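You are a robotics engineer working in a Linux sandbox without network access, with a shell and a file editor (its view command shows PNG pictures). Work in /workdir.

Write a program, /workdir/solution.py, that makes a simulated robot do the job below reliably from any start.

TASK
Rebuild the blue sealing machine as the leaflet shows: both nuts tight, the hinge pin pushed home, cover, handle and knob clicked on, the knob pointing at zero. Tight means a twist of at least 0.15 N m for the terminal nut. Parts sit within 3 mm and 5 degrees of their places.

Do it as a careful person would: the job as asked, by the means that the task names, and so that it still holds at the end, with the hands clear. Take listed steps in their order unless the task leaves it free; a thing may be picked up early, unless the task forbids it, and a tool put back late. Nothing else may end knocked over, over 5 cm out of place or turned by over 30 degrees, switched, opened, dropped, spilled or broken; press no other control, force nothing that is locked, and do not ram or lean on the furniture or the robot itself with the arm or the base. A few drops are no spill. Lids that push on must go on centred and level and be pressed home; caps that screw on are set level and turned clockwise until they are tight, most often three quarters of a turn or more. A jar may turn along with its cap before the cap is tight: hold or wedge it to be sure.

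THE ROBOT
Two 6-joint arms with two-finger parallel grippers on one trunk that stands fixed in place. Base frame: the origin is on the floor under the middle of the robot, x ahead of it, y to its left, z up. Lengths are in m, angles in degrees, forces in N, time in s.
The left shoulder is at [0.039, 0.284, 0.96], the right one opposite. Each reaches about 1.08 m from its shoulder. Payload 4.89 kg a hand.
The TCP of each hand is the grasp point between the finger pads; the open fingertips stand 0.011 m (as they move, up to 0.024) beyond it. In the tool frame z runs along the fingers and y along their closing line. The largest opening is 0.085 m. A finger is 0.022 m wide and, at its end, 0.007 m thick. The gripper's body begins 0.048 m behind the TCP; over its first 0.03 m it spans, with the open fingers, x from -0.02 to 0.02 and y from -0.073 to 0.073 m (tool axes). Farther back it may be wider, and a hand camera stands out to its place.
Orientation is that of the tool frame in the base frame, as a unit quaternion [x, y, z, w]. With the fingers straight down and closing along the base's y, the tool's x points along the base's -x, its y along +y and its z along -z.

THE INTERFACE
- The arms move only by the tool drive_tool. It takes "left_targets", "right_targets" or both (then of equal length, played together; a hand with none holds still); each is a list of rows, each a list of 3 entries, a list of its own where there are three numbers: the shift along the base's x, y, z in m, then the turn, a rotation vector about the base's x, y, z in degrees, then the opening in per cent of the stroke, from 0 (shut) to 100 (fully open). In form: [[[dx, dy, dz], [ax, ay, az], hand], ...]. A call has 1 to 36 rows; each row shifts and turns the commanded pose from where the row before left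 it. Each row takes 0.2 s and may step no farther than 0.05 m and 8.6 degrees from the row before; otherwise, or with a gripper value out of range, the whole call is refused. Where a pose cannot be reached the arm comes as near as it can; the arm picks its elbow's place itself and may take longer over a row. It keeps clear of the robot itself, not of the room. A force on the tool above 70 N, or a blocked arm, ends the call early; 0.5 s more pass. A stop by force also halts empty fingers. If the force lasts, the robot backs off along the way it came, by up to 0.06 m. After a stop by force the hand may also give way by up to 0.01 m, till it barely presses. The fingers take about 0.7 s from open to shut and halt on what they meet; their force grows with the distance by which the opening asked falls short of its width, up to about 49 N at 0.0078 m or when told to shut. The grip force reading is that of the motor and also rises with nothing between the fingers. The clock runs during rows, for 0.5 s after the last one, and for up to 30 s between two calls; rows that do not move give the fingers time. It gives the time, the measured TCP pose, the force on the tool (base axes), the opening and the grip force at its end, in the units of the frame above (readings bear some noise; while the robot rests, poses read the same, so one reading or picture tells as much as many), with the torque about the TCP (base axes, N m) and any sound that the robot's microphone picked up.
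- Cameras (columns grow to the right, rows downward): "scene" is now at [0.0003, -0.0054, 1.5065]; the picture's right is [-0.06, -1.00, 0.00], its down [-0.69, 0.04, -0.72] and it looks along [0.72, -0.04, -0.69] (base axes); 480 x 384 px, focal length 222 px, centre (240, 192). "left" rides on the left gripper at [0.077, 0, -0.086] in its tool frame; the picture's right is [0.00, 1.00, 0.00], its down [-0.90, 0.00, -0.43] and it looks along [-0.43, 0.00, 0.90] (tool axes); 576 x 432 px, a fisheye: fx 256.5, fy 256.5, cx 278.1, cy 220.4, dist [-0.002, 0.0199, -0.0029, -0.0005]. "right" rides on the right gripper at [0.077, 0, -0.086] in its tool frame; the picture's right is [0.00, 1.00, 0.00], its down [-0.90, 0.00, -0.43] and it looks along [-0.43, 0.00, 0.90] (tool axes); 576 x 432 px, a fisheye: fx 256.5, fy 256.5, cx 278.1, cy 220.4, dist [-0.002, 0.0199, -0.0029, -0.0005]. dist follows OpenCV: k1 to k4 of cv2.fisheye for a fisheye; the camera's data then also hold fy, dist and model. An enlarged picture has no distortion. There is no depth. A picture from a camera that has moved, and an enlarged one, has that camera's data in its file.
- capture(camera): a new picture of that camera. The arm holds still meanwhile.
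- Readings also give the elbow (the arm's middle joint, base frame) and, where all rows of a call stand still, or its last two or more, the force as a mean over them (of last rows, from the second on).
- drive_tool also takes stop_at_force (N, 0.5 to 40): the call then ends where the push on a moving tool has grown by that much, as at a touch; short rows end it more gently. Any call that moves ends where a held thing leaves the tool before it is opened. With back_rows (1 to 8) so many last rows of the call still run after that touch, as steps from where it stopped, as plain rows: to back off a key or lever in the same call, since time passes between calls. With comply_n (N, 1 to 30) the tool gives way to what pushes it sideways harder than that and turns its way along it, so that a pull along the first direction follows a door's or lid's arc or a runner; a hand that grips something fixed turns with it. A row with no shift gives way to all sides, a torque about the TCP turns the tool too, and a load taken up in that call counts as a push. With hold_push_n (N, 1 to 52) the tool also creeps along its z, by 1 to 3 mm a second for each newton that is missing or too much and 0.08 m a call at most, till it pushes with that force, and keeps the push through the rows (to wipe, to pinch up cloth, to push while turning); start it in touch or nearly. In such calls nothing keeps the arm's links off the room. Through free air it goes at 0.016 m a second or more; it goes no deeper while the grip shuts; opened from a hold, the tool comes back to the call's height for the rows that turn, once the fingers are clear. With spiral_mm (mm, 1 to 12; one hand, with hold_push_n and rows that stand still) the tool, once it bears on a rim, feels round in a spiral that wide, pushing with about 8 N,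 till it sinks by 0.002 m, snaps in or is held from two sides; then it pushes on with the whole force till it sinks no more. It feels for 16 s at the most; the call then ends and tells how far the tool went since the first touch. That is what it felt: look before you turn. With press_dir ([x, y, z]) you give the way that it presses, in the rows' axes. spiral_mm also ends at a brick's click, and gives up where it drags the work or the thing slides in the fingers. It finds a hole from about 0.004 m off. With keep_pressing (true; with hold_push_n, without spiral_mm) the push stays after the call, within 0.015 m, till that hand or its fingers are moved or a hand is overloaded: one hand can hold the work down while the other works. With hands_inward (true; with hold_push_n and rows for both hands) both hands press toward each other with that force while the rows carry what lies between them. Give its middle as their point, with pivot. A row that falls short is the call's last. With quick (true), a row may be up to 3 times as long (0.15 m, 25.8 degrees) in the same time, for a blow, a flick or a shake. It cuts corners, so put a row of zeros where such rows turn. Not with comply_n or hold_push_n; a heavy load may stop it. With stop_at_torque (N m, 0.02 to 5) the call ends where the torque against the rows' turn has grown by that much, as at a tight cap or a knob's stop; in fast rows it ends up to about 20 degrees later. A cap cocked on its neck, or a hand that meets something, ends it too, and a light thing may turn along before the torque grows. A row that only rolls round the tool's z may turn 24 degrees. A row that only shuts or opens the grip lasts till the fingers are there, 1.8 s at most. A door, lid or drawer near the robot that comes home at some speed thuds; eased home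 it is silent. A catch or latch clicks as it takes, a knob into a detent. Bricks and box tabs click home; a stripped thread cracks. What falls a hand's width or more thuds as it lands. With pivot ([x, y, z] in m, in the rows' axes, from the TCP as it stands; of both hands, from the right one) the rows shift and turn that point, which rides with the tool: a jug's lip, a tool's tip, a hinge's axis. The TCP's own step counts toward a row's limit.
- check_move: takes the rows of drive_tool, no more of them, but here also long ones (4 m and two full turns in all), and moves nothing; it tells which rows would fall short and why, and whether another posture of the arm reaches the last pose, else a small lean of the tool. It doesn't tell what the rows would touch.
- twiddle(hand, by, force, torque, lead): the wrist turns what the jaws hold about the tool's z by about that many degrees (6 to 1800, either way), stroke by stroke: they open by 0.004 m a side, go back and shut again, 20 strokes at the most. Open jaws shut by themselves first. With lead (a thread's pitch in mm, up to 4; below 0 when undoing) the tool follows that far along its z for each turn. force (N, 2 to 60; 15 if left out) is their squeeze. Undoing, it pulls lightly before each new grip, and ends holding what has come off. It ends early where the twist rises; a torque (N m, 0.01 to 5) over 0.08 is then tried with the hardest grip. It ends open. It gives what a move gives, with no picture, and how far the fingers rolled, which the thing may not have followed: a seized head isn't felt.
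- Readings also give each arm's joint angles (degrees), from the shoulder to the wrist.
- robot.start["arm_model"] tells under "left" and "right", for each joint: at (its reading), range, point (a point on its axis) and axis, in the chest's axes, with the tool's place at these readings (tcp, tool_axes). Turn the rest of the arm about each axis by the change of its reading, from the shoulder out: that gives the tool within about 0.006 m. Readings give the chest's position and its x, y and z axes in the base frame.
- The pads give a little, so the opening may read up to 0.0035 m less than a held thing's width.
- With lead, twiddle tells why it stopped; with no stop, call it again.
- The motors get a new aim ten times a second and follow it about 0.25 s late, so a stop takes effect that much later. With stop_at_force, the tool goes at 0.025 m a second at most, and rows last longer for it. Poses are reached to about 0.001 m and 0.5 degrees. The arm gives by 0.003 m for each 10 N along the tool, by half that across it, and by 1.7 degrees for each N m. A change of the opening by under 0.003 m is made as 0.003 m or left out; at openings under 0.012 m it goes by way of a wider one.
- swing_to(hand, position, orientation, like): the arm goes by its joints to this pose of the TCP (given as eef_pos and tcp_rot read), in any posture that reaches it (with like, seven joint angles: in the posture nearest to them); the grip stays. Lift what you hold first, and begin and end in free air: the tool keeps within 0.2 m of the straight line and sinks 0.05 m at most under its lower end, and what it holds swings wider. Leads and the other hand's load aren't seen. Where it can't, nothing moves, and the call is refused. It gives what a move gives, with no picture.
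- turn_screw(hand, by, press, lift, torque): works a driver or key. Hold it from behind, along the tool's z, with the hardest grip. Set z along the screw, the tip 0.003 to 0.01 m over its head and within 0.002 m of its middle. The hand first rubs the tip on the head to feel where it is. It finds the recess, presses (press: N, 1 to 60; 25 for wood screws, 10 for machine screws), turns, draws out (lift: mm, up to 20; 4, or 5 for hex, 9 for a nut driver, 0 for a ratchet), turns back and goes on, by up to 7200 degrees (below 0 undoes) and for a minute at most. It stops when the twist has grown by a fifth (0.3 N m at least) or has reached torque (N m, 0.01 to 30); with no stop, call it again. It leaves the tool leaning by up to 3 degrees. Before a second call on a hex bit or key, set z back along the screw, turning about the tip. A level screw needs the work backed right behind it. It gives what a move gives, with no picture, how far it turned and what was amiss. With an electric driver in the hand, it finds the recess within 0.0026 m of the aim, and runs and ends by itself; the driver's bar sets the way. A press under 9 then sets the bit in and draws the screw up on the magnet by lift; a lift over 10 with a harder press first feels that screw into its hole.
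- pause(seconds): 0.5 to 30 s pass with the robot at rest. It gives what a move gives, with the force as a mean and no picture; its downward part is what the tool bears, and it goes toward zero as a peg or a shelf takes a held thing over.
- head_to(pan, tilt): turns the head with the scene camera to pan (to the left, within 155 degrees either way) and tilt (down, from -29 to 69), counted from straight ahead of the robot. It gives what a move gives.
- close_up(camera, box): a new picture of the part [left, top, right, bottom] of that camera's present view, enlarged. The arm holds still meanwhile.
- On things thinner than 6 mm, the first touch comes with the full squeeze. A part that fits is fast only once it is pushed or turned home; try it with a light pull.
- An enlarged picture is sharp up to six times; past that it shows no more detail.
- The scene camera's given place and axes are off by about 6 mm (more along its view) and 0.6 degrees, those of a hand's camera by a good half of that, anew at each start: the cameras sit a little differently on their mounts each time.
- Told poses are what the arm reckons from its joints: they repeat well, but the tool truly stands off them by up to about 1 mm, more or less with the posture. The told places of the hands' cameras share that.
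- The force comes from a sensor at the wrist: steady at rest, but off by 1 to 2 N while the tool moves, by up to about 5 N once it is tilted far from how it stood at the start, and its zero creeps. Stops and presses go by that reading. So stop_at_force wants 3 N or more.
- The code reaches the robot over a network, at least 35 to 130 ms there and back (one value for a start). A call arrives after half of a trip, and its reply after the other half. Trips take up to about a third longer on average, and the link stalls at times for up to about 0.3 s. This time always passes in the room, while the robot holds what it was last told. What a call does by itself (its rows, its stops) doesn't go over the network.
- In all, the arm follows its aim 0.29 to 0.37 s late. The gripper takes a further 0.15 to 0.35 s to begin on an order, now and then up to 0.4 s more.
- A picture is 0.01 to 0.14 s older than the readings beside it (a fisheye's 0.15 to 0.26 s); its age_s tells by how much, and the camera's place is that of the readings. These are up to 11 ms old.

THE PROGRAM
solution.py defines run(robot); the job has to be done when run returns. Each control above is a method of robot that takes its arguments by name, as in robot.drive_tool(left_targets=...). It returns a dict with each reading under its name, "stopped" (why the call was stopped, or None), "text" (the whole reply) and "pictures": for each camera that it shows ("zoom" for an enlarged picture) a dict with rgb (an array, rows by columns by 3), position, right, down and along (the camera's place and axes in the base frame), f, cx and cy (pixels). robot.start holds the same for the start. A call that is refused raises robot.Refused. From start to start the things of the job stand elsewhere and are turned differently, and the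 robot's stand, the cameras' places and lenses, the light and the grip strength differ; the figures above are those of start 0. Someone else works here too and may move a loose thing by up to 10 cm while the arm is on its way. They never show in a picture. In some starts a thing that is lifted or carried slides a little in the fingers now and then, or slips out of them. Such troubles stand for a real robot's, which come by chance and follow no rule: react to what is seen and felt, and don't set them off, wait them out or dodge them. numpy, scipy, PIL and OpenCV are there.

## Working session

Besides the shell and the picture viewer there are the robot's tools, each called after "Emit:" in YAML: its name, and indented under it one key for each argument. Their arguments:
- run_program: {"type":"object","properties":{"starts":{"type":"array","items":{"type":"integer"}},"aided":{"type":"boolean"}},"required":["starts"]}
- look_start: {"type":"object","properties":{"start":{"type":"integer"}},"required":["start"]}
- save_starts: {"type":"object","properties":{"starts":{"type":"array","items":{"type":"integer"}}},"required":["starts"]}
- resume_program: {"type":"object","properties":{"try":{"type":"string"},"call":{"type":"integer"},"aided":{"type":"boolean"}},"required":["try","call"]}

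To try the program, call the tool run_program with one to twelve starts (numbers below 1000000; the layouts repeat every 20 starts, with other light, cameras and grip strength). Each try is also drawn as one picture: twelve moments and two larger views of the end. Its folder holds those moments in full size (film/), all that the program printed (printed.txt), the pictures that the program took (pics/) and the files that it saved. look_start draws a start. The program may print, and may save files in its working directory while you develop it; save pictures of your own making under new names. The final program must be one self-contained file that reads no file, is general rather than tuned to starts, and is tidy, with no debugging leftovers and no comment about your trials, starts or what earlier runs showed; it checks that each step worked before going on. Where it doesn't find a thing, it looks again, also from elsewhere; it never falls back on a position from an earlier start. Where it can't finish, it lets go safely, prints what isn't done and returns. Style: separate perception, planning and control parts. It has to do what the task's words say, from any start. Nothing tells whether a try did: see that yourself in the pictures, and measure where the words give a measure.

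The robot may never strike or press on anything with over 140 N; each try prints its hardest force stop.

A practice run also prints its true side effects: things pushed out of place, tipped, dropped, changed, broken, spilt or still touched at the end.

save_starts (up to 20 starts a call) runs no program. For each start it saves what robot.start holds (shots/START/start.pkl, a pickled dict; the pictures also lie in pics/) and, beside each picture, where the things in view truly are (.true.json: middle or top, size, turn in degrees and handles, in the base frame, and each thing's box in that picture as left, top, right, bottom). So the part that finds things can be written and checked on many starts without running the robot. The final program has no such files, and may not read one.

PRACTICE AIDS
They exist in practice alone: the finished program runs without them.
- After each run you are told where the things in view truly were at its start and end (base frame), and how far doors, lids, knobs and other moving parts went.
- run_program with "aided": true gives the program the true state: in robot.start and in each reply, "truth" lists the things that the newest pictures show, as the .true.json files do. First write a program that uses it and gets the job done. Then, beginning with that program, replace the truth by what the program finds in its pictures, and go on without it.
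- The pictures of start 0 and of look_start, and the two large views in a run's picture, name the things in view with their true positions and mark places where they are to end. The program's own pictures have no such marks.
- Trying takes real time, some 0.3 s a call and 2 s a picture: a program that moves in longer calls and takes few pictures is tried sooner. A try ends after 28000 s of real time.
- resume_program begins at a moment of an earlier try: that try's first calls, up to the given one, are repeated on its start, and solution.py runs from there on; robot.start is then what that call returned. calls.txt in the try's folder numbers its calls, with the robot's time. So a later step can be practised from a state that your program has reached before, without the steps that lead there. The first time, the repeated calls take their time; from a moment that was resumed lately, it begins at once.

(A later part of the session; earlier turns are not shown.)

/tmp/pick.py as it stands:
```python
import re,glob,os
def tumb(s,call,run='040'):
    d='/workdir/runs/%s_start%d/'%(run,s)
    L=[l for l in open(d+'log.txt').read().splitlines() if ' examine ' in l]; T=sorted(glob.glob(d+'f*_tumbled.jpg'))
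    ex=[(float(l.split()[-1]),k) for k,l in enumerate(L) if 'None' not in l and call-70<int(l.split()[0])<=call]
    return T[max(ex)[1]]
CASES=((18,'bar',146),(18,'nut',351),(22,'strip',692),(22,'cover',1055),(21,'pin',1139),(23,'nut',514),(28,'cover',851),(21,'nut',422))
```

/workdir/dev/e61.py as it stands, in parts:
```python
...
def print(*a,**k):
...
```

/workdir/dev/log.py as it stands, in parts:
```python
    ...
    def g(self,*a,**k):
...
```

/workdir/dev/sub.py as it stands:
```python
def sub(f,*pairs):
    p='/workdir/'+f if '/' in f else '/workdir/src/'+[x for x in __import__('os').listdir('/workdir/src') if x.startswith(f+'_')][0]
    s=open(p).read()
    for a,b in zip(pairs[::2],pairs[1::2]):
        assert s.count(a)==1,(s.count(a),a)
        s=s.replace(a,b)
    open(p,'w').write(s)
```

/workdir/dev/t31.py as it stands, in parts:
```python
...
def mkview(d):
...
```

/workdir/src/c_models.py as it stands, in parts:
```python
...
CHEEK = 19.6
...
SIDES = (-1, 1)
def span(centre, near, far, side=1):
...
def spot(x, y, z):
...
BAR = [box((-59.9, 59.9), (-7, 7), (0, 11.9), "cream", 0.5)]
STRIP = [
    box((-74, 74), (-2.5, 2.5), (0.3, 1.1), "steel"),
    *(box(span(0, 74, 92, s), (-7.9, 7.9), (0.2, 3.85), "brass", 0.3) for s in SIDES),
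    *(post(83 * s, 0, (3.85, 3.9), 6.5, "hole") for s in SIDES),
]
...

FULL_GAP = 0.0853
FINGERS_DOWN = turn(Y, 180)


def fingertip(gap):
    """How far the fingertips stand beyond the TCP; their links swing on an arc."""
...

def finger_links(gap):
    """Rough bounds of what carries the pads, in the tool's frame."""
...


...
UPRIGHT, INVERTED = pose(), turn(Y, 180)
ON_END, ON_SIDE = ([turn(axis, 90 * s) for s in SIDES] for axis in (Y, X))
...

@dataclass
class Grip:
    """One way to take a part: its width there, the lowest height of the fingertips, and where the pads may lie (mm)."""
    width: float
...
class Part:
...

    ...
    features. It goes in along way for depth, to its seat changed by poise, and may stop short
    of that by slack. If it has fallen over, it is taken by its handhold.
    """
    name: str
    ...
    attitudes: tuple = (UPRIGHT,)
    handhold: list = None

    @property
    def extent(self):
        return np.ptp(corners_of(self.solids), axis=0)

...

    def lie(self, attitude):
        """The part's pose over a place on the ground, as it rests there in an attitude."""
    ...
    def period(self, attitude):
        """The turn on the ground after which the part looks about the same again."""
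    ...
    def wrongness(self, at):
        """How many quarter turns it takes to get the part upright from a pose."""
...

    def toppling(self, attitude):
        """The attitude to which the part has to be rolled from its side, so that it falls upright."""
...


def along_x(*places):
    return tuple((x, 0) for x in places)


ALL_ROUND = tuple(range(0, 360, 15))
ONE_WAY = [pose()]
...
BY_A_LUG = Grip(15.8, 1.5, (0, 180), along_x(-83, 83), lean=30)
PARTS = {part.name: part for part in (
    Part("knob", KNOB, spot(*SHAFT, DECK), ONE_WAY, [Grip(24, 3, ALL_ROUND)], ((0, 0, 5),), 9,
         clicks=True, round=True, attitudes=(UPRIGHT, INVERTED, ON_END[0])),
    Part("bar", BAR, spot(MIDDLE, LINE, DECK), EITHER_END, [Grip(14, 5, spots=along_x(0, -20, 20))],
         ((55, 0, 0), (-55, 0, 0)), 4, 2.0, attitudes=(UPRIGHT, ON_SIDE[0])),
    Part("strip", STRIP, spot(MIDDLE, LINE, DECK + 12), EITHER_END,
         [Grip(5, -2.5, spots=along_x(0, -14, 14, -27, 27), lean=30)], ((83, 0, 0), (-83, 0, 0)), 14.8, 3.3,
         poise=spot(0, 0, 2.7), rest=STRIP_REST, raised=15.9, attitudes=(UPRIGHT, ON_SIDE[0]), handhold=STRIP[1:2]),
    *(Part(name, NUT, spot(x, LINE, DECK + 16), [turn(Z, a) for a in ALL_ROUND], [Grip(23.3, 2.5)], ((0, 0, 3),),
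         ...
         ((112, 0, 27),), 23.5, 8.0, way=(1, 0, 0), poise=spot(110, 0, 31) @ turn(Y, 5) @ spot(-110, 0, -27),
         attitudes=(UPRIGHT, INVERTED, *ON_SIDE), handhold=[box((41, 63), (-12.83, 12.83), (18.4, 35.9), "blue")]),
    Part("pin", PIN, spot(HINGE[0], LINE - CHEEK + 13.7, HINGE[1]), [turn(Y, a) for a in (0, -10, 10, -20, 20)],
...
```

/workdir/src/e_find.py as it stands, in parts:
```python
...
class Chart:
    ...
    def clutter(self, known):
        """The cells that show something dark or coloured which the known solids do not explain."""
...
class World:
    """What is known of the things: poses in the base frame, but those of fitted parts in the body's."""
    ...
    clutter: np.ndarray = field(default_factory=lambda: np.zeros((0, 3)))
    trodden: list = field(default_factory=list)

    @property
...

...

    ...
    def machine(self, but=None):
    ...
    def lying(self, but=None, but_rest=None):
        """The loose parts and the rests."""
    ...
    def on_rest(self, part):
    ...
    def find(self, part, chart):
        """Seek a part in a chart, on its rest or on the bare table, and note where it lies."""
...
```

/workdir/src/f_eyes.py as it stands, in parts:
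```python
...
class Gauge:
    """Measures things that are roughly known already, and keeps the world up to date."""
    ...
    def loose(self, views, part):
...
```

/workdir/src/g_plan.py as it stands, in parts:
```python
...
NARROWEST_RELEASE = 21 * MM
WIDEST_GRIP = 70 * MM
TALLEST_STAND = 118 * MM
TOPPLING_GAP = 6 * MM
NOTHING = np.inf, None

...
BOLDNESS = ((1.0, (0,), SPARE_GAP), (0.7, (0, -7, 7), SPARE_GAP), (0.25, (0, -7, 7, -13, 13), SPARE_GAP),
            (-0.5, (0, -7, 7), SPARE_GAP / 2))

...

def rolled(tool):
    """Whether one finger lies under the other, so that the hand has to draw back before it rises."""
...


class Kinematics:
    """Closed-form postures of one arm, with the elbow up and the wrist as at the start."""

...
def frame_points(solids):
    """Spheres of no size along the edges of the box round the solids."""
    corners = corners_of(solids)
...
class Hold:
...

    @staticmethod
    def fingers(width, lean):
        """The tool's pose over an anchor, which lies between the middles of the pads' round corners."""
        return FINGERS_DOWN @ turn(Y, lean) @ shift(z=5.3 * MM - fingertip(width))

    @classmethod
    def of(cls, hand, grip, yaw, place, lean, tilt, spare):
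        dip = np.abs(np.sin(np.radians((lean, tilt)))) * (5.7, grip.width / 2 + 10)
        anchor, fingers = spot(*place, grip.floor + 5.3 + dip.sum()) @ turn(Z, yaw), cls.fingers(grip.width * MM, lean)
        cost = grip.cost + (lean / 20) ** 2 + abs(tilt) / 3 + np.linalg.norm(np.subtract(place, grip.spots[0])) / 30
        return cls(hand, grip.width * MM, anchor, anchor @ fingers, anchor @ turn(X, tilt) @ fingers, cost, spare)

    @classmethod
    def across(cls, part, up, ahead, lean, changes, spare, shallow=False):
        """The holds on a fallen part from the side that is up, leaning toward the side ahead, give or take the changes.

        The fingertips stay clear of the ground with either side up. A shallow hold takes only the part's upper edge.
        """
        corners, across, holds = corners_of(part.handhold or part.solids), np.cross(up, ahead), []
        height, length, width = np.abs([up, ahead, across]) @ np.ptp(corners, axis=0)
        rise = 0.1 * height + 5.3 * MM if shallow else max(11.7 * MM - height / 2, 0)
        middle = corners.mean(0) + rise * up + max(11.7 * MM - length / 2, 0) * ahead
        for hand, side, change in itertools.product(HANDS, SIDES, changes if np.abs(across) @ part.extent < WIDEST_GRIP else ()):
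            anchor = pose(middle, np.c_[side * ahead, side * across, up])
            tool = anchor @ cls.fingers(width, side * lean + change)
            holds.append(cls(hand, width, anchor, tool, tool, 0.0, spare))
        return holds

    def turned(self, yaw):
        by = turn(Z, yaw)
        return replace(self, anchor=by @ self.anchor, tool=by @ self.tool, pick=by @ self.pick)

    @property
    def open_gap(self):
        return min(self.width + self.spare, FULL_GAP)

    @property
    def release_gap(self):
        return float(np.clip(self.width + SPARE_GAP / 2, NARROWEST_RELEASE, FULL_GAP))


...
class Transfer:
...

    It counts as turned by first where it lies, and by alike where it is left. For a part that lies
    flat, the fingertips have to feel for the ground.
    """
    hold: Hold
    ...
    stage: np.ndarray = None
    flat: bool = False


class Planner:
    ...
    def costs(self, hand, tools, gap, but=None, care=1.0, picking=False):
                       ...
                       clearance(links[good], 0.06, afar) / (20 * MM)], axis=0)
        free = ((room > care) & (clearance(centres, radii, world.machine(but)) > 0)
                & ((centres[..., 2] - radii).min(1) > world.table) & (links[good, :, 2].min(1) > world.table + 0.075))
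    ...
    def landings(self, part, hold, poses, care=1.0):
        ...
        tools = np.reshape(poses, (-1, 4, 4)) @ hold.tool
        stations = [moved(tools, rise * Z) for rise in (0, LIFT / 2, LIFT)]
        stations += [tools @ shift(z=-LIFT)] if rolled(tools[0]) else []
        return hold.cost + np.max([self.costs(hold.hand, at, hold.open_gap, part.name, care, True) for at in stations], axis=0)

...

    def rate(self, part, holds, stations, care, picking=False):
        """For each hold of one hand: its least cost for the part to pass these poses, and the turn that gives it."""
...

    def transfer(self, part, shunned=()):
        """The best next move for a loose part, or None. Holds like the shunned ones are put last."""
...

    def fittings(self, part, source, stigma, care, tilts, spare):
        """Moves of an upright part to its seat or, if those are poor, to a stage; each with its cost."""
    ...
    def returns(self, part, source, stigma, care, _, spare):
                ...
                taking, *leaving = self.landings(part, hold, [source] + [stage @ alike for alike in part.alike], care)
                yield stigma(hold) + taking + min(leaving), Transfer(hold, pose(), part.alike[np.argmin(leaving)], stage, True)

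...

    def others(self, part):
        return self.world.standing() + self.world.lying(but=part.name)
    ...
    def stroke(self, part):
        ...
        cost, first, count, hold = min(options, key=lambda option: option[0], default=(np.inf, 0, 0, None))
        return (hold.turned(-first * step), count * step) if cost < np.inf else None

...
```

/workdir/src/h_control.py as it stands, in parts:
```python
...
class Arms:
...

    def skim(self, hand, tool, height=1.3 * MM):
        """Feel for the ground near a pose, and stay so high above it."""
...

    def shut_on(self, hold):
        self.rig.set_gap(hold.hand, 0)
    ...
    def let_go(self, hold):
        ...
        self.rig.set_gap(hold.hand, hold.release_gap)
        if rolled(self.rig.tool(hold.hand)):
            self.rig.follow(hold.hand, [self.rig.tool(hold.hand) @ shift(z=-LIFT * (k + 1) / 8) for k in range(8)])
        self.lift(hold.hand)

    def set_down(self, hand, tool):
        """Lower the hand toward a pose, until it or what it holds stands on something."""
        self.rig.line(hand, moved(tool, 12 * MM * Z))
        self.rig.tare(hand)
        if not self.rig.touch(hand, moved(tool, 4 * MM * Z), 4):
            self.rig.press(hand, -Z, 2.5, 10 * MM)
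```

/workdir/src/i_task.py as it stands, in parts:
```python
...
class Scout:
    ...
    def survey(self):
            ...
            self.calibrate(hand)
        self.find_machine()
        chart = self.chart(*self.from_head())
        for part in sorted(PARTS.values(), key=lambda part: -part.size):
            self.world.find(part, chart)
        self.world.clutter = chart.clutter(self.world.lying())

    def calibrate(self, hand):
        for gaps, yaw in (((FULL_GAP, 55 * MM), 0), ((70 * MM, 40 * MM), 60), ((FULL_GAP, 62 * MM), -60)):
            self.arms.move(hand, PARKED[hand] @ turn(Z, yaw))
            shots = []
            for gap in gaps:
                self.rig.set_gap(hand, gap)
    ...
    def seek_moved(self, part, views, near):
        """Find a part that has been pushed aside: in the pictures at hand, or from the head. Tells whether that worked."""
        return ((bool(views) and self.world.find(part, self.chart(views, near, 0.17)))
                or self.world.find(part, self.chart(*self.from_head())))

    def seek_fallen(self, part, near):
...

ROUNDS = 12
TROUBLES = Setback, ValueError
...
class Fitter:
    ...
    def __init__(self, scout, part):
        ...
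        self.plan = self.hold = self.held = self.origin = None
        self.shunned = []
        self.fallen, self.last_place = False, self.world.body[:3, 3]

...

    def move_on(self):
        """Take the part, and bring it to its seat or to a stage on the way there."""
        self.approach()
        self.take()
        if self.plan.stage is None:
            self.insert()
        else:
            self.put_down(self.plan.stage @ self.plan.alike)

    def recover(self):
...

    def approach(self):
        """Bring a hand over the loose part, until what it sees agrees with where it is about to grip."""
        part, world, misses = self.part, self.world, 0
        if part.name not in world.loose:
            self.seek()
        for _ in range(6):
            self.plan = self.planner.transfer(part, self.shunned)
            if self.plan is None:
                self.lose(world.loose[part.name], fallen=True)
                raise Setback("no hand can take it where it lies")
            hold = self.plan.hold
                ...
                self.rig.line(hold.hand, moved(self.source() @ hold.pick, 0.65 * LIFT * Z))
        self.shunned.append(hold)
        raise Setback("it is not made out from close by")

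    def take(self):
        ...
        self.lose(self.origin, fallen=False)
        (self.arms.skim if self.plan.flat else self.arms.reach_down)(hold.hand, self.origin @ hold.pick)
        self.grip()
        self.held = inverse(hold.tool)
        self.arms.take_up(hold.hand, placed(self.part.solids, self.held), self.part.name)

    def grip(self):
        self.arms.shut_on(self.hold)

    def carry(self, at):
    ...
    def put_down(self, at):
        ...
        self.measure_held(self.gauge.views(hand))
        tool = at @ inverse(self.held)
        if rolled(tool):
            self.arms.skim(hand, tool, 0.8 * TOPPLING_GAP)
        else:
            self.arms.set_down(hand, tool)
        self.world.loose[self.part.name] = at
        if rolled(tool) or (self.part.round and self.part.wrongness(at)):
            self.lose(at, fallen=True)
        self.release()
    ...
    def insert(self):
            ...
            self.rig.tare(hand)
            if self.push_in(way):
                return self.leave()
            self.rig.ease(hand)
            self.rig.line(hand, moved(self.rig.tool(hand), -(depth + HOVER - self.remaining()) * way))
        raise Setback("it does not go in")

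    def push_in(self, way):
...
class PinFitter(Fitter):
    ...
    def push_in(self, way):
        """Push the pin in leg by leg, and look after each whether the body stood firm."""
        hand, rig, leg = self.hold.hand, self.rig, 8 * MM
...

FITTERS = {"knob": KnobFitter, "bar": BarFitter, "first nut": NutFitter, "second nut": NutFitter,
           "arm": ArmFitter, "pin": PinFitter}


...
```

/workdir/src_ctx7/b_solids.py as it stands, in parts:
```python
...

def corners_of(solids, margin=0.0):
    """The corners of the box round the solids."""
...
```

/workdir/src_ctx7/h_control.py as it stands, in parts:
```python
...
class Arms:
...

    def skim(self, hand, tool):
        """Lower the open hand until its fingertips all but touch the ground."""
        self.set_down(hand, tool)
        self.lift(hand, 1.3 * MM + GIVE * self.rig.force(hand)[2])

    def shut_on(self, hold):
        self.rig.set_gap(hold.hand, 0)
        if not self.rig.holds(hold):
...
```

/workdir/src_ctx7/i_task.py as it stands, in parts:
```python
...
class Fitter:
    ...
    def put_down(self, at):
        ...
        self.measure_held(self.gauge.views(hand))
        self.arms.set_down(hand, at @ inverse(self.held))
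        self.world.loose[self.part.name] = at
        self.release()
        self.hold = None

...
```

View /tmp/m.png

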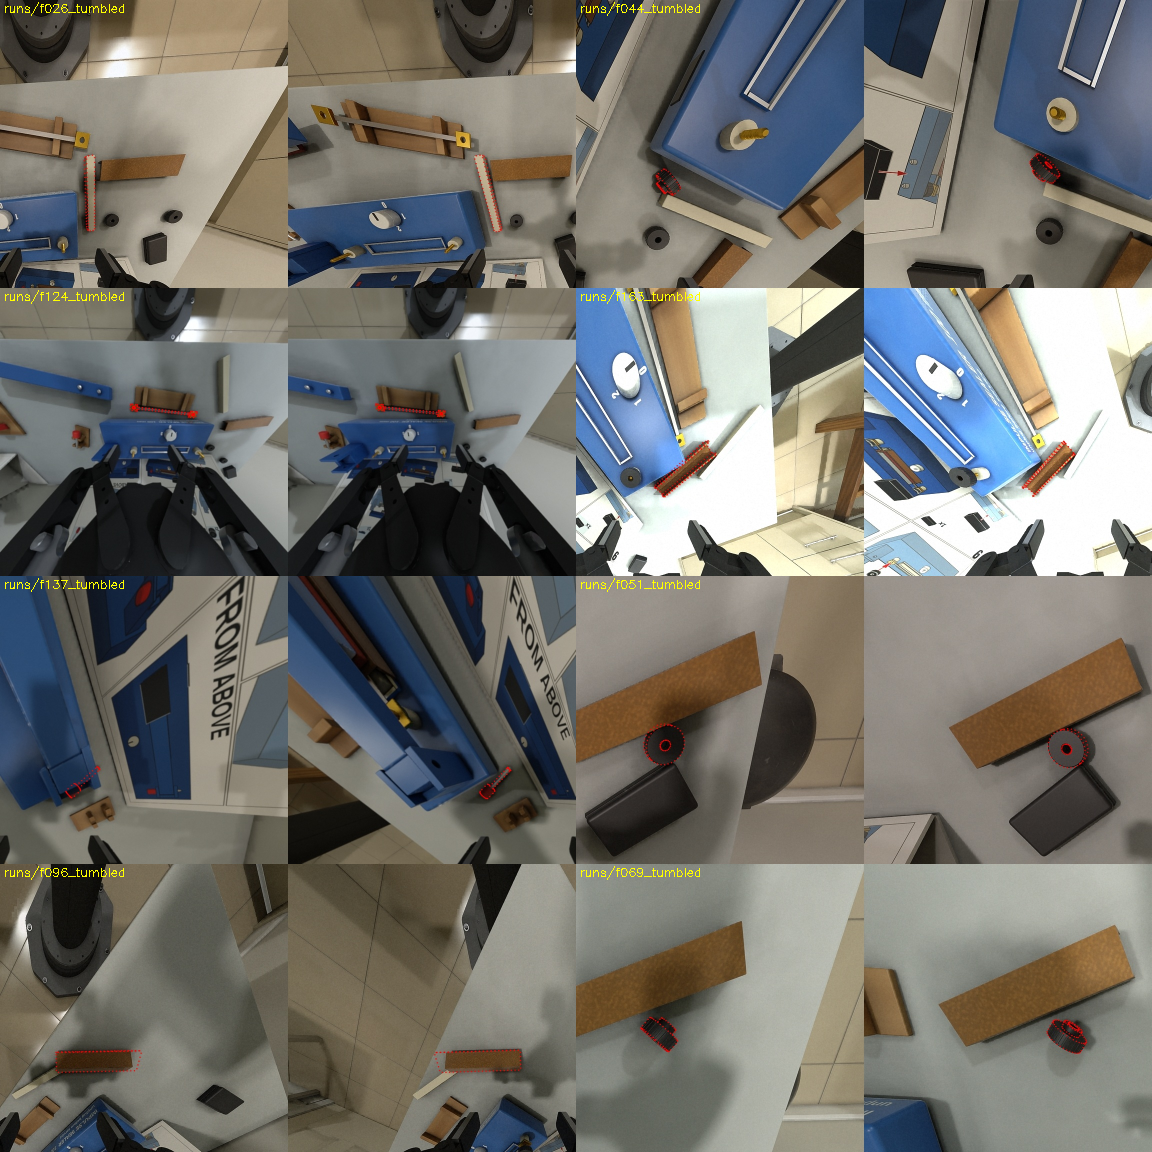

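```bash
cd /workdir && cp -r src src_ctx8 && sed -n 1,20p src/c_models.py | grep -n '=' ; grep -n -A7 "^def corners_of" src/b_solids.py; grep -n "^def \|^import\|^from" src/a_geometry.py; python3 - <<'E'
import re
exec(open('/workdir/dev/sub.py').read())
def cut(letter,start,end,new=''):
    import glob
    p=glob.glob('/workdir/src/%s_*.py'%letter)[0]; s=open(p).read(); a=s.index(start); b=s.index(end,a); open(p,'w').write(s[:a]+new+s[b:])
# models
sub('c',"    of that by slack. If it has fallen over, it is taken by its handhold.\n","    of that by slack.\n","    handhold: list = None\n","",
 "attitudes=(UPRIGHT, ON_SIDE[0]), handhold=STRIP[1:2])","attitudes=(UPRIGHT, ON_SIDE[0]))",
 'attitudes=(UPRIGHT, INVERTED, *ON_SIDE), handhold=[box((41, 63), (-12.83, 12.83), (18.4, 35.9), "blue")])','attitudes=(UPRIGHT, INVERTED, *ON_SIDE))',
 "4, 2.0, attitudes=(UPRIGHT, ON_SIDE[0]))","4, 2.0)")
cut('c','    def toppling(self, attitude):','\n\ndef along_x','''    def handholds(self, attitude, lean):
        """Yield grips on the part as it lies over a place on the ground, wherever the pads get a firm hold of it."""
        solids = placed(self.solids, self.lie(attitude))
        points = lattice(solids, 1.5 * MM)
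        points = points[np.min([solid.distance(points) for solid in solids], axis=0) < 0.3 * MM] / MM
        floor = max(0.2 * points[:, 2].max(), 1.5)
        for yaw in range(0, 180, 15):
            x, y, _ = apply(turn(Z, -yaw), points[points[:, 2] > floor + 1]).T
            for along in np.linspace(x.min() + 6.5, x.max() - 6.5, 3 + 2 * int(np.ptp(x) / 35)):
                pinched, spanned = (y[np.abs(x - along) < reach] for reach in (6, 12))
                if len(pinched) and np.ptp(spanned) < min(np.ptp(pinched) + 1, WIDEST_GRIP):
                    width, place = np.ptp(spanned), apply(turn(Z, yaw), (along, (spanned.min() + spanned.max()) / 2, 0))
                    yield Grip(width, floor, (yaw, yaw + 180), (place[:2],), lean, place @ place / 900 + width / 10)
''')
sub('c','FULL_GAP = 0.0853\n','FULL_GAP = 0.0853\nWIDEST_GRIP = 70\n')
sub('b','def corners_of(','''def lattice(solids, step):
    """Points all through the box round the solids, at most a step apart."""
    corners = corners_of(solids)
    return grid(*(np.linspace(low, high, int((high - low) / step) + 2) for low, high in zip(corners[0], corners[-1])))


def corners_of(''')
# planner
sub('g','WIDEST_GRIP = 70 * MM\nTALLEST_STAND = 118 * MM\nTOPPLING_GAP = 6 * MM\n','TALLEST_STAND = 125 * MM\nHANDS_APART, STAND_OFF = 62 * MM, 100 * MM\n',
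 "(-0.5, (0, -7, 7), SPARE_GAP / 2))","(0.1, (0, -7, 7), SPARE_GAP / 2))")
cut('g','def rolled(tool):','class Kinematics')
cut('g','''    """Spheres of no size along the edges''','\n\n@dataclass','''    """Spheres of no size all through the box round the solids."""
    return np.pad(lattice(solids, 15 * MM), ((0, 0), (0, 1)))
''')
cut('g','    def across(cls','    @property\n    def open_gap','''    def across(cls, part, up, ahead, spare):
        """The holds on a fallen part that lean from the side that is up toward the side ahead.

        The fingertips stay clear of the ground with either side up.
        """
        across, holds = np.cross(up, ahead), []
        height, length, width = np.abs([up, ahead, across]) @ part.extent
        middle = corners_of(part.solids).mean(0) + np.maximum(11.7 * MM - np.array([height, length]) / 2, 0) @ [up, ahead]
        for hand, side, change in itertools.product(HANDS, SIDES, (0, 7, 15) if width < WIDEST_GRIP * MM else ()):
            anchor = pose(middle, np.c_[side * ahead, side * across, up])
            tool = anchor @ cls.fingers(width, 45 * side + change)
            holds.append(cls(hand, width, anchor, tool, tool, 0.0, spare))
        return holds

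    def placed(self, at):
        return replace(self, anchor=at @ self.anchor, tool=at @ self.tool, pick=at @ self.pick)

''')
sub('g','hold.turned(-first * step)','hold.placed(turn(Z, -first * step))',
'''    It counts as turned by first where it lies, and by alike where it is left. For a part that lies
    flat, the fingertips have to feel for the ground.
''','''    It counts as turned by first where it lies, and by alike where it is left. A rough hold takes it
    at whatever width the fingers find. A relay is the pose at which it goes over to the other hand,
    and that hand's hold.
''','    flat: bool = False\n','    rough: bool = False\n    relay: tuple = None\n',
'''        stations = [moved(tools, rise * Z) for rise in (0, LIFT / 2, LIFT)]
        stations += [tools @ shift(z=-LIFT)] if rolled(tools[0]) else []
''','''        stations = [moved(tools, rise * Z) for rise in (0, LIFT / 2, LIFT)]
''',
"free = ((room > care) & (clearance(centres, radii, world.machine(but)) > 0)","free = ((room > care) & (clearance(centres, radii, world.machine(but) + world.felt) > 0)",
"part.alike[np.argmin(leaving)], stage, True)","part.alike[np.argmin(leaving)], stage)",
'''    def rate(self, part, holds''','''    def handholds(self, part, attitude, lean, spare=SPARE_GAP):
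        """Both hands' holds from above on a part that lies in any attitude, the best first."""
        grips, ground = list(part.handholds(attitude, lean)), inverse(part.lie(attitude))
        return sorted((hold.placed(ground) for hand in HANDS for hold in self.holds(grips, hand, spare=spare)),
                      key=lambda hold: hold.cost)

    def rate(self, part, holds''')
cut('g','    def transfer(self, part','    def fittings(','''    def transfer(self, part, shunned=(), aside=False):
        """The best move for a loose part, toward its seat or only aside; or None. Holds like the shunned ones come last."""
        def stigma(hold):
            return 3 * sum(hold.hand == bad.hand and np.allclose(hold.anchor, bad.anchor) for bad in shunned)

        source = self.world.loose[part.name]
        source = moved(source, max(self.world.table - corners_of(placed(part.solids, source))[:, 2].min(), 0) * Z)
        onward = (self.rightings, self.relays) if part.wrongness(source) else (self.fittings, self.returns)
        for kinds, boldness in itertools.product(([] if aside else onward, [self.shiftings]), BOLDNESS):
            options = [option for kind in kinds for option in kind(part, source, stigma, *boldness)]
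            cost, plan = min(options, key=lambda option: option[0], default=NOTHING)
            if np.isfinite(cost):
                return plan
        return None

''')
cut('g','    @staticmethod\n    def turnings','    def others(self, part)','''    @staticmethod
    def turnings(part, before, spare):
        """Yield the attitudes nearer to upright that a quarter turn of the hand can give a part, each with its holds."""
        for after in (UPRIGHT, *ON_END):
            if part.wrongness(after) == part.wrongness(before) - 1 or (abs(before[2, 1]) > 0.5 and after is not UPRIGHT):
                if part.extent @ np.abs(after[2, :3]) < TALLEST_STAND:
                    yield after, Hold.across(part, before[2, :3], after[2, :3], spare)

    def rightings(self, part, source, stigma, care, _, spare):
        """Moves that bring a fallen part nearer to upright, each with its cost."""
        before = part.attitude(source)
        turns = np.array([turn(Z, yaw) for yaw in ALL_ROUND] if part.period(before) == 1 else ONE_WAY)
        for after, holds in self.turnings(part, before, spare):
            stages = self.stages(part, after)
            onward = stages and self.prospects(part, after, stages)
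            for hold in holds if stages else ():
                taking, leaving = self.landings(part, hold, source @ turns, care), self.landings(part, hold, stages) + onward
                yield (stigma(hold) + taking.min() + leaving.min(),
                       Transfer(hold, turns[taking.argmin()], pose(), stages[leaving.argmin()]))

    def prospects(self, part, attitude, stages):
        """How poor the next turning of a part is from each stage. The second best hold counts, to leave a choice."""
        if not part.wrongness(attitude):
            return 0.0
        costs = [self.landings(part, hold, stages, 2.0)
                 for _, holds in self.turnings(part, attitude, SPARE_GAP) for hold in holds]
        return 12 * part.wrongness(attitude) + (np.sort(costs, axis=0)[1] if costs else np.inf)

    def relays(self, part, source, stigma, care, _, spare):
        """Moves that give a long part a quarter roll, by passing it to the other hand; each with its cost."""
        before = part.attitude(source)
        for after in (UPRIGHT, *ON_SIDE) if part.size > 0.7 * HANDS_APART and abs(before[2, 0]) < 0.5 else ():
            stages = part.wrongness(after) == part.wrongness(before) - 1 and self.stages(part, after)
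            if not stages:
                continue
            up = unit(before[2, :3] + after[2, :3])
            meetings = np.array([pose(place + height * Z) @ turn(Z, yaw) @ pose(rotation=[X, np.cross(up, X), up])
                                 for place in self.free_places(part, 8) for height in (0.13, 0.19) for yaw in ALL_ROUND])
            givers = [(hold, stigma(hold) + self.landings(part, hold, source, care) + self.joinings(hold, meetings))
                      for hold in self.handholds(part, before, 0, spare)]
            for taker in self.handholds(part, after, 0):
                leaving, joining = self.landings(part, taker, stages), self.joinings(taker, meetings)
                for giver, giving in givers:
                    if giver.hand != taker.hand and abs(giver.anchor[0, 3] - taker.anchor[0, 3]) > HANDS_APART:
                        relay = meetings[np.argmin(giving + joining)], taker
                        yield (np.min(giving + joining) + leaving.min(),
                               Transfer(giver, pose(), pose(), stages[leaving.argmin()], relay=relay))

    def joinings(self, hold, poses):
        """How poor it is for a hand to come to a part in the air from its own side, for each of the part's poses."""
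        tools = poses @ hold.tool
        costs = np.max([self.costs(hold.hand, tools @ shift(z=-back), hold.open_gap, care=2.0) for back in (0, STAND_OFF)], axis=0)
        return np.where(tools[:, 1, 2] * np.sign(PARKED[hold.hand][1, 3]) < -0.55, costs, np.inf)

    def shiftings(self, part, source, stigma, care, _, spare):
        """Moves of a part to a free place, by any hold and with the same side up; each with its cost."""
        attitude = part.attitude(source)
        as_it_lies = turn(Z, -heading(source @ inverse(attitude))) @ pose(rotation=source[:3, :3])
        stages = self.stages(part, as_it_lies)
        onward = stages and np.minimum(self.prospects(part, attitude, stages), 40)
        takings = ((self.landings(part, hold, source, care)[0], hold)
                   for hold in stages and self.handholds(part, as_it_lies, 40, spare))
        for taking, hold in itertools.islice((option for option in takings if np.isfinite(option[0])), 30):
            leaving = self.landings(part, hold, stages) + onward
            yield stigma(hold) + taking + leaving.min(), Transfer(hold, pose(), pose(), stages[leaving.argmin()], rough=True)

    def returns(self, part, source, stigma, care, _, spare):
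        """Moves of the fallen strip back to its rest, each with its cost."""
        if part.solids is STRIP and part.name in self.world.rests and not self.world.on_rest(part):
            stage = self.world.rests[part.name] @ spot(0, 0, part.raised)
            for hold in (hold for hand in HANDS for hold in self.holds([BY_A_LUG], hand, spare=spare)):
                taking, *leaving = self.landings(part, hold, [source] + [stage @ alike for alike in part.alike], care)
                yield 20 + stigma(hold) + taking + min(leaving), Transfer(hold, pose(), part.alike[np.argmin(leaving)], stage)

    def stages(self, part, attitude, period=360):
        """Poses in which a part can be left on the table in an attitude."""
        poses = np.array([pose(place) @ turn(Z, yaw) @ part.lie(attitude)
                          for place in self.free_places(part, 4) for yaw in range(0, period, 30)])
        return list(poses[self.room(part, poses, self.others(part)) > CROWDED])

    @staticmethod
    def room(part, poses, solids):
        """The gap between a part and the solids, for each of its poses."""
        return clearance(spheres_at(poses, frame_points(part.solids)), 0.0, solids)

    def crowd(self, part):
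        """The parts on the bare table that lie close to a loose part."""
        world = self.world
        return [PARTS[name] for name, at in world.loose.items() if name != part.name and not world.on_rest(PARTS[name])
                and self.room(part, world.loose[part.name][None], placed(PARTS[name].solids, at))[0] < CROWDED]

''')
sub('g','TALLEST_STAND = 125 * MM\n','TALLEST_STAND = 125 * MM\nCROWDED = 18 * MM\n')
sub('e','    trodden: list = field(default_factory=list)\n','    felt: list = field(default_factory=list)\n    trodden: list = field(default_factory=list)\n')
# control
cut('h','    def skim(self','    def shut_on','''    def skim(self, hand, tool):
        """Feel for the ground near a pose, and stay just above it."""
        self.reach_down(hand, moved(tool, 12 * MM * Z))
        self.set_down(hand, tool)
        self.lift(hand, 1.3 * MM + GIVE * self.rig.force(hand)[2])

''')
sub('h','''        if rolled(self.rig.tool(hold.hand)):
            self.rig.follow(hold.hand, [self.rig.tool(hold.hand) @ shift(z=-LIFT * (k + 1) / 8) for k in range(8)])
        self.lift(hold.hand)
''','''        self.lift(hold.hand)

    def join(self, hold, tool):
        """Take hold of what the other hand holds, or else come away again."""
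        self.move(hold.hand, tool @ shift(z=-STAND_OFF), hold.open_gap)
        try:
            self.reach_down(hold.hand, tool)
            self.shut_on(hold)
        except Setback:
            self.back_off(hold)
            raise

    def back_off(self, hold):
        self.rig.set_gap(hold.hand, hold.open_gap)
        self.rig.line(hold.hand, self.rig.tool(hold.hand) @ shift(z=-STAND_OFF))
''')
# job
sub('i','''        self.find_machine()
        chart = self.chart(*self.from_head())
        for part in sorted(PARTS.values(), key=lambda part: -part.size):
            self.world.find(part, chart)
        self.world.clutter = chart.clutter(self.world.lying())
''','''        self.find_machine()
        self.review()

    def review(self, but=None):
        """Find from the head where the loose parts lie, and what else does."""
        chart = self.chart(*self.from_head())
        for part in sorted(PARTS.values(), key=lambda part: -part.size):
            if part is not but and part.name not in self.world.fitted:
                self.world.find(part, chart)
        self.world.clutter = chart.clutter(self.world.lying())
''','''        return ((bool(views) and self.world.find(part, self.chart(views, near, 0.17)))
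                or self.world.find(part, self.chart(*self.from_head())))
''','''        if not (views and self.world.find(part, self.chart(views, near, 0.17))):
            self.review()
        return part.name in self.world.loose
''','ROUNDS = 12','ROUNDS = 16',
'''        self.shunned = []
        self.fallen,''','''        self.shunned, self.hemmed = [], False
        self.fallen,''',
'''        self.approach()
        self.take()
        if self.plan.stage is None:
            self.insert()
        else:
            self.put_down(self.plan.stage @ self.plan.alike)
''','''        if self.part.name not in self.world.loose:
            self.seek()
        if self.hemmed:
            self.make_room()
        self.hemmed = True
        self.approach(aside)
        self.take()
        if self.plan.relay:
            self.hand_over(*self.plan.relay)
        if self.plan.stage is None:
            self.insert()
        else:
            self.put_down(self.plan.stage @ self.plan.alike)

    def make_room(self):
        """See where the other parts lie by now, and lay aside those that crowd this one."""
        self.scout.review(but=self.part)
        for part in self.planner.crowd(self.part):
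            mover = Fitter(self.scout, part)
            try:
                mover.move_on(aside=True)
            except TROUBLES as trouble:
                print(f"{part.name}: it cannot be laid aside, because {trouble}")
                mover.recover()
''','''    def move_on(self):
        """Take the part, and bring it to its seat or to a stage on the way there."""''','''    def move_on(self, aside=False):
        """Take the part, and bring it to its seat, to a stage on the way there, or only aside."""''',
'''    def approach(self):''','''    def approach(self, aside):''',
'''        if part.name not in world.loose:
            self.seek()
        for _ in range(6):
            self.plan = self.planner.transfer(part, self.shunned)
            if self.plan is None:
''','''        for _ in range(6):
            self.plan = self.planner.transfer(part, self.shunned, aside)
            if self.plan is None:
                world.felt = []
''','''        self.shunned.append(hold)
        raise Setback("it is not made out from close by")''','''        self.shunned.append(hold)
        self.lose(world.loose[part.name], fallen=True)
        raise Setback("it is not made out from close by")''',
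'''        (self.arms.skim if self.plan.flat else self.arms.reach_down)(hold.hand, self.origin @ hold.pick)
        self.grip()
        self.held = inverse(hold.tool)
        self.arms.take_up(hold.hand, placed(self.part.solids, self.held), self.part.name)

    def grip(self):
        self.arms.shut_on(self.hold)
''','''        self.come_down(self.origin @ hold.pick)
        self.grip()
        self.held, self.hemmed, self.world.felt = inverse(hold.tool), False, []
        self.arms.take_up(hold.hand, placed(self.part.solids, self.held), self.part.name)

    def come_down(self, tool):
        """Lower the fingers round the part. What they meet on the way counts as an obstacle from then on."""
        hand = self.hold.hand
        flat = self.plan.stage is not None and self.part.extent @ np.abs(self.part.attitude(self.origin)[2, :3]) < 5 * MM
        try:
            (self.arms.skim if flat else self.arms.reach_down)(hand, tool)
        except Setback:
            self.world.felt += placed(fingertip_spots(self.rig.gap(hand)), self.rig.tool(hand))
            raise

    def grip(self):
        if self.plan.rough:
            self.rig.set_gap(self.hold.hand, 0)
            self.hold.width = max(self.rig.gap(self.hold.hand), 6 * MM)
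        self.arms.shut_on(self.hold)

    def hand_over(self, meeting, taker):
        giver = self.hold
        self.carry(meeting)
        self.measure_held(self.gauge.views(giver.hand))
        self.arms.join(taker, self.held_pose() @ taker.tool)
        self.hold, self.held, self.origin = taker, inverse(taker.tool), self.plan.stage
        self.arms.back_off(giver)
''',
'''        tool = at @ inverse(self.held)
        if rolled(tool):
            self.arms.skim(hand, tool, 0.8 * TOPPLING_GAP)
        else:
            self.arms.set_down(hand, tool)
        self.world.loose[self.part.name] = at
        if rolled(tool) or (self.part.round and self.part.wrongness(at)):
''','''        self.arms.set_down(hand, at @ inverse(self.held))
        self.world.loose[self.part.name] = at
        if self.fallen and (self.part.round or abs(at[2, 0]) < 0.5):
''',
'''            if self.push_in(way):
                return self.leave()
            self.rig.ease(hand)
            self.rig.line(hand, moved(self.rig.tool(hand), -(depth + HOVER - self.remaining()) * way))
        raise Setback("it does not go in")
''','''            if self.push_in(way) or not self.draw_back(way):
                return self.leave()
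        raise Setback("it does not go in")

    def draw_back(self, way):
        """Gently draw the part clear of its seat again. Tells whether it came, or is caught there."""
        hand = self.hold.hand
        self.rig.ease(hand)
        return not self.rig.touch(hand, moved(self.rig.tool(hand), (self.remaining() - self.part.depth * MM - HOVER) * way), 8)
''')
sub('c','def finger_links(gap):','''def fingertip_spots(gap):
    """Small blocks at the middles of the fingertips, in the tool's frame."""
    return [box((-2, 2), span(0, gap / 2 / MM, gap / 2 / MM + 6, s), span(fingertip(gap) / MM, -4, 0), "black") for s in SIDES]


def finger_links(gap):''')
cut('i','''        """Push the pin in leg by leg''','\n\nFITTERS =','''        """Push the pin in leg by leg, and look after each whether the body stood firm. Once well in, it stays."""
        hand, stalls = self.hold.hand, 0
        for _ in range(10):
            before = self.remaining()
            leg = 8 * MM if before > 10 * MM else before + 1.5 * MM
            self.rig.press(hand, way, 24, leg)
            self.gauge.machine(self.gauge.views(hand), placed(self.part.solids, self.held_pose()))
            entered = self.remaining() < (self.part.depth - 10) * MM
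            stalls += before - self.remaining() < leg / 2
            if self.remaining() < MM or stalls > entered:
                break
        return entered

    def secure(self):
        """See whether the head lies against the cheek, and drive the pin on while it does not."""
        part, world = self.part, self.world
        for _ in range(4):
            views = self.look_at_seat()
            at = self.gauge.fitted(views, part, world.seat(part) @ spot(0, -17, 0), play=(0, 19, 0), twist=(0, 0, 0))
            if at is None:
                self.lose(world.seat(part), fallen=True)
                raise Setback("it is not seen in the hinge")
            proud = -(inverse(world.seat(part)) @ at)[1, 3] / MM
            if proud < 1.5:
                return
            self.drive_on(proud)
        raise Setback("it is not home")

    def drive_on(self, proud):
        """Squeeze the head toward the far cheek or, while the fingers cannot span both, push it by so many mm."""
        part, width = self.part, 18.3 + 2 * CHEEK + proud
        pinch = Grip(width, 4, (0, 180), ((0, width / 2 - 32 - proud),), lean=20)
        pinch = self.planner.hold_on_seat(part, [pinch]) if width < FULL_GAP / MM - 7 else None
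        hold = pinch or self.planner.hold_on_seat(part, [Grip(16, -7.5, (90, 270), ((0, -27 - proud),))])
        self.stand_over(hold)
        self.arms.reach_down(hold.hand, self.world.seat(part) @ hold.tool)
        self.rig.tare(hold.hand)
        self.rig.set_gap(hold.hand, 0)
        if not pinch:
            self.rig.press(hold.hand, self.planner.way(part), 24, min(proud + 1.5, 15) * MM)
        self.arms.let_go(hold)
''')
E
python3 -c "exec(open('/workdir/dev/common.py').read())
for p in PARTS.values(): print(p.name,[len(list(p.handholds(a,0))) for a in p.attitudes],[sorted({round(g.width) for g in p.handholds(a,0)}) for a in p.attitudes[-1:]])"; cat dev/t46.py
```

```text
1:# ======================================================================
4:# ======================================================================
6:DECK, LINE, MIDDLE = 49.15, 16.1, -27.0
7:STUDS = (-110.0, 56.0)
8:SHAFT = (-30.0, -30.9)
9:HINGE = (109.9, 92.5)
10:CHEEK = 19.6
11:PEGS = (-104.6, -68.6)
12:SIDES = (-1, 1)
15:def span(centre, near, far, side=1):
113:def corners_of(solids, margin=0.0):
114-    """The corners of the box round the solids."""
115-    signs = grid((-1, 1), (-1, 1), (-1, 1))
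116-    points = np.concatenate([apply(solid.at, signs * solid.half) for solid in solids])
117-    return grid(*zip(points.min(0) - margin, points.max(0) + margin))
118-
119-
120-def cast(solids, eye, rays):
1:import copy
2:import itertools
3:from dataclasses import dataclass, field, replace
5:import cv2
6:import numpy as np
7:from scipy.spatial import cKDTree
8:from scipy.spatial.transform import Rotation
19:def unit(v):
24:def pose(position=(0, 0, 0), rotation=None):
32:def shift(x=0.0, y=0.0, z=0.0):
36:def turn(axis, degrees):
40:def inverse(matrix):
44:def apply(matrix, points):
48:def nudge(step):
53:def step_of(matrix):
58:def apart(a, b):
64:def heading(matrix):
68:def level(matrix):
73:def wrap(degrees):
77:def grid(*spans):
82:def between(a, b, share):
87:def moved(matrix, offset):
knob [36, 36, 20] [[16, 24, 25, 26, 27, 28]]
bar [9] [[14]]
strip [12, 13] [[0, 4]]
first nut [36, 36, 22] [[12, 19, 22, 23, 24, 25]]
second nut [36, 36, 22] [[12, 19, 22, 23, 24, 25]]
cover [9, 9, 9] [[16]]
arm [15, 15, 15, 15] [[16, 22, 29, 35, 41, 44]]
pin [11] [[4, 16, 24, 59]]
handle [10, 10, 10] [[15, 68, 69]]
exec(open('/workdir/dev/t45.py').read())
_at=lambda A:' '.join('%.3f'%x for x in A[:3,3])+' up '+' '.join('%.1f'%x for x in A[2,:3])
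def one3(i):
    P,W,part=case(i); s='%d %s:'%(i,part.name)
    for k in range(4):
        t=time.time(); T=P.transfer(part); t=time.time()-t
        if T is None: s+=' NONE %.0fs'%t; break
        s+=' [%s %.0fs %s]'%(T.hold.hand[0],t,'seat' if T.stage is None else _at(T.stage))
        if T.stage is None: break
        at=T.stage@T.alike
        if .5<at[2,2]<.999: at=level(at); at[2,3]=W.table
        W.loose[part.name]=at
    print(s,flush=True)
Pool(2).map(one3,list(map(int,sys.argv[1:])),1)
```

```bash
cd /workdir && export OMP_NUM_THREADS=1 OPENBLAS_NUM_THREADS=1; python3 - <<'E'
exec(open('/workdir/dev/sub.py').read())
sub('c','axis=0) < 0.3 * MM] / MM','axis=0) < 0.7 * MM] / MM','if len(pinched) and np.ptp(spanned) < min(','if len(pinched) and 3 < np.ptp(spanned) < min(')
E
cp /tmp/pick.py dev/pick.py; cat > dev/t48.py <<'E'
exec(open('/workdir/dev/t31.py').read()); exec(open('/workdir/dev/pick.py').read())
from multiprocessing import Pool
cv2.setNumThreads(1)
def case(s,call,run='040'):
    f=tumb(s,call,run)[:-3]+'pkl'; d=pickle.load(open(f,'rb')); W=World(**d['world']); part=PARTS[d['name']]
    S=pickle.load(open(os.path.dirname(f)+'/state_knob.pkl','rb'))['start']; c='/tmp/at_%s_%d_%d.pkl'%(run,s,call)
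    if not os.path.exists(c): pickle.dump(Gauge(None,W).tumbled([mkview(v) for v in d['views']],part,d['place'],d['eye']),open(c,'wb'))
    m,at=pickle.load(open(c,'rb'))
    if part.name=='bar': at=at@BAR[0].at@turn(X,90)@inverse(BAR[0].at)
    W.loose[part.name]=at
    return Planner(S,W),W,part,m
def step(P,W,part,T):
    H=T.hold; src=W.loose[part.name]@T.first; a=moved(src@H.pick,LIFT*Z); ld=lambda H:placed(part.solids,inverse(H.tool))
    s=H.hand[0]+('R' if T.rough else '')+'w%.0f'%(H.width*1000); R=[P.route(H.hand,PARKED[H.hand],a,H.open_gap)]
    if T.relay:
        M,K=T.relay; R+=[P.route(H.hand,a,M@H.tool,H.width,ld(H),part.name),P.route(K.hand,PARKED[K.hand],M@K.tool@shift(z=-STAND_OFF),K.open_gap,but=part.name),P.route(H.hand,M@H.tool@shift(z=-STAND_OFF),PARKED[H.hand],H.open_gap,but=part.name)]
        s+=' x%.0f>x%.0f'%(H.anchor[0,3]*1000,K.anchor[0,3]*1000); H=K; a=M@K.tool
    if T.stage is not None:
        R+=[P.route(H.hand,a,moved(T.stage@T.alike@H.tool,LIFT*Z),H.width,ld(H),part.name)]; W.loose[part.name]=T.stage@T.alike; s+=' u'+','.join('%.0f'%abs(x) for x in T.stage[2,:3])
    else: s+=' seat'
    return s+''.join(' NOROUTE%d'%k for k,r in enumerate(R) if r is None)
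def one(a):
    P,W,part,m=case(*map(int,a.split(':'))); s='%s %s m%.1f:'%(a,part.name,m)
    for k in range(6):
        t=time.time(); T=P.transfer(part); t=time.time()-t
        if T is None:
            s+=' NONE %.0fs'%t; c=P.crowd(part)
            for q in c:
                U=P.transfer(q,aside=True); s+=' {%s %s}'%(q.name,U and step(P,W,q,U))
            if c and k<2: continue
            break
        s+=' [%s %.0fs]'%(step(P,W,part,T),t)
        if T.stage is None: break
    print(s,flush=True)
if __name__=='__main__' and sys.argv[1:]: Pool(2).map(one,sys.argv[1:],1)
E
timeout 560 python3 dev/t48.py 18:146 18:351 22:692 22:1055 21:1139 23:514 21:422 14:130 23:190 26:280 28:135 31:155 32:118 14:1198 26:820 28:1040 32:510 18:785 2>&1 | tail -30
```

```text
multiprocessing.pool.RemoteTraceback: 
"""
Traceback (most recent call last):
  File "/workdir/dev/t48.py", line 23, in one
    P,W,part,m=case(*map(int,a.split(':'))); s='%s %s m%.1f:'%(a,part.name,m)
               ~~~~^^^^^^^^^^^^^^^^^^^^^^^^
  File "/workdir/dev/t48.py", line 5, in case
    f=tumb(s,call,run)[:-3]+'pkl'; d=pickle.load(open(f,'rb')); W=World(**d['world']); part=PARTS[d['name']]
      ~~~~^^^^^^^^^^^^
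  File "<string>", line 6, in tumb
ValueError: max() iterable argument is empty
"""

The above exception was the direct cause of the following exception:

Traceback (most recent call last):
  File "/workdir/dev/t48.py", line 35, in <module>
    if __name__=='__main__' and sys.argv[1:]: Pool(2).map(one,sys.argv[1:],1)
                                              ~~~~~~~~~~~^^^^^^^^^^^^^^^^^^^^
ValueError: max() iterable argument is empty
```

```bash
cd /workdir && export OMP_NUM_THREADS=1 OPENBLAS_NUM_THREADS=1; sed -i 's/<=call\]/<=call+8]/' dev/pick.py
timeout 560 python3 dev/t48.py 18:146 18:351 22:692 22:1055 21:1139 23:514 21:422 14:130 23:190 26:280 28:135 31:155 32:118 14:1198 26:820 28:1040 32:510 18:785 2>&1 | grep -v '^  ' | tail -30
```

```text
18:351 first nut m1.7: [lRw24 u1,0,0 3s] [lw23 u0,0,1 0s] [lw23 seat 0s]
22:692 strip m1.6: [lRw21 u0,0,1 4s] [lw16 u0,0,1 0s] [rw5 seat 0s]
18:146 bar m1.6: [lw12 x27>x-40 u0,0,1 19s] [rw14 seat 0s]
21:1139 pin m1.2: [rw16 seat 2s]
23:514 first nut m1.2: [lw23 seat 0s]
22:1055 cover m1.7: [rw27 x39>x-26 u0,1,0 8s] [rw16 x-39>x26 u0,0,1 4s] [rw27 seat 0s]
14:130 bar m1.6: [rw12 x-40>x27 u0,0,1 6s] [lw14 seat 0s]
21:422 second nut m1.6: [lRw22 u1,0,0 9s] [lw23 u0,0,1 0s] [rw23 seat 0s]
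23:190 bar m1.4: [lw12 x40>x-27 u0,0,1 4s] [rw14 seat 0s]
26:280 bar m1.3: [rw12 x40>x-27 u0,0,1 6s] [lw14 seat 0s]
31:155 bar m1.6: [lw12 x-40>x27 u0,0,1 4s] [rw14 seat 0s]
32:118 knob m1.8: [rw24 seat 0s]
28:135 bar m1.2: NONE 5s {cover lRw27 u0,0,1} NONE 5s
14:1198 arm m1.7: [rw16 x48>x-17 u0,0,1 8s] [rw26 seat 0s]
28:1040 cover m1.8: [lw27 seat 0s]
32:510 cover m1.8: [rw16 x26>x-39 u0,0,1 5s] [rw27 seat 0s]
18:785 cover m1.8: [lw27 x39>x-26 u0,1,0 8s] [rw16 x-39>x26 u0,0,1 4s] [rw27 seat 0s]
26:820 arm m1.6: [rw26 x-17>x48 u0,1,0 16s] [rw16 x48>x-17 u0,0,1 8s] [lw26 seat 0s]
```

```bash
cd /workdir && export OMP_NUM_THREADS=1 OPENBLAS_NUM_THREADS=1; python3 - <<'E'
exec(open('/workdir/dev/sub.py').read())
sub('c',"4, 2.0)","4, 2.0, attitudes=(UPRIGHT, ON_SIDE[0]))")
sub('/workdir/dev/t48.py',"    if part.name=='bar': at=at@BAR[0].at@turn(X,90)@inverse(BAR[0].at)\n","")
E
rm /tmp/at_040_{28_135,23_190,26_280,18_146,14_130,31_155}.pkl
for s in 22 14 23 28 31; do awk '/===== bar/,/===== strip/' runs/040_start$s/log.txt | grep 'shut gap' | awk '{printf "%s:%s ",$1,$5}'; echo; done; for d in runs/038_*; do awk '/===== bar/,/===== strip/' $d/log.txt | grep 'shut gap' | awk '{printf "%s ",$5}'; done; echo;  python3 dev/t48.py 28:135 28:1100 2>&1 | tail -3; python3 -c "
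exec(open('dev/pick.py').read()); os.system('python3 dev/mont.py /tmp/m.png 1 0.7 0 '+tumb(28,135))"
```

```text
193:13.9 235:11.9 243:11.9 279:11.9 328:12.9 374:12.5 380:12.5 427:12.9 458:12.9 
112:14.0 133:12.0 163:12.0 196:12.3 229:12.0 261:12.0 294:12.0 327:12.3 358:12.0 
172:14.0 261:12.0 279:12.0 313:12.0 344:12.0 
115:13.9 146:12.1 190:12.1 235:12.1 280:12.1 335:12.1 376:12.1 416:12.1 
136:14.0 156:12.5 189:12.5 222:12.1 262:14.0 459:14.0 
14.1 14.0 13.9 14.0 14.1 14.0 14.0 14.1 14.0 14.0 14.0 13.9 13.9 
28:135 bar m1.4: [lw14 seat 1s]
28:1100 arm m1.7: [rw16 x48>x-17 u0,0,1 7s] [rw26 seat 0s]Traceback (most recent call last):
  File "<stdin>", line 3, in <module>
  File "<string>", line 3, in sub
FileNotFoundError: [Errno 2] No such file or directory: '/workdir//workdir/dev/t48.py'
```

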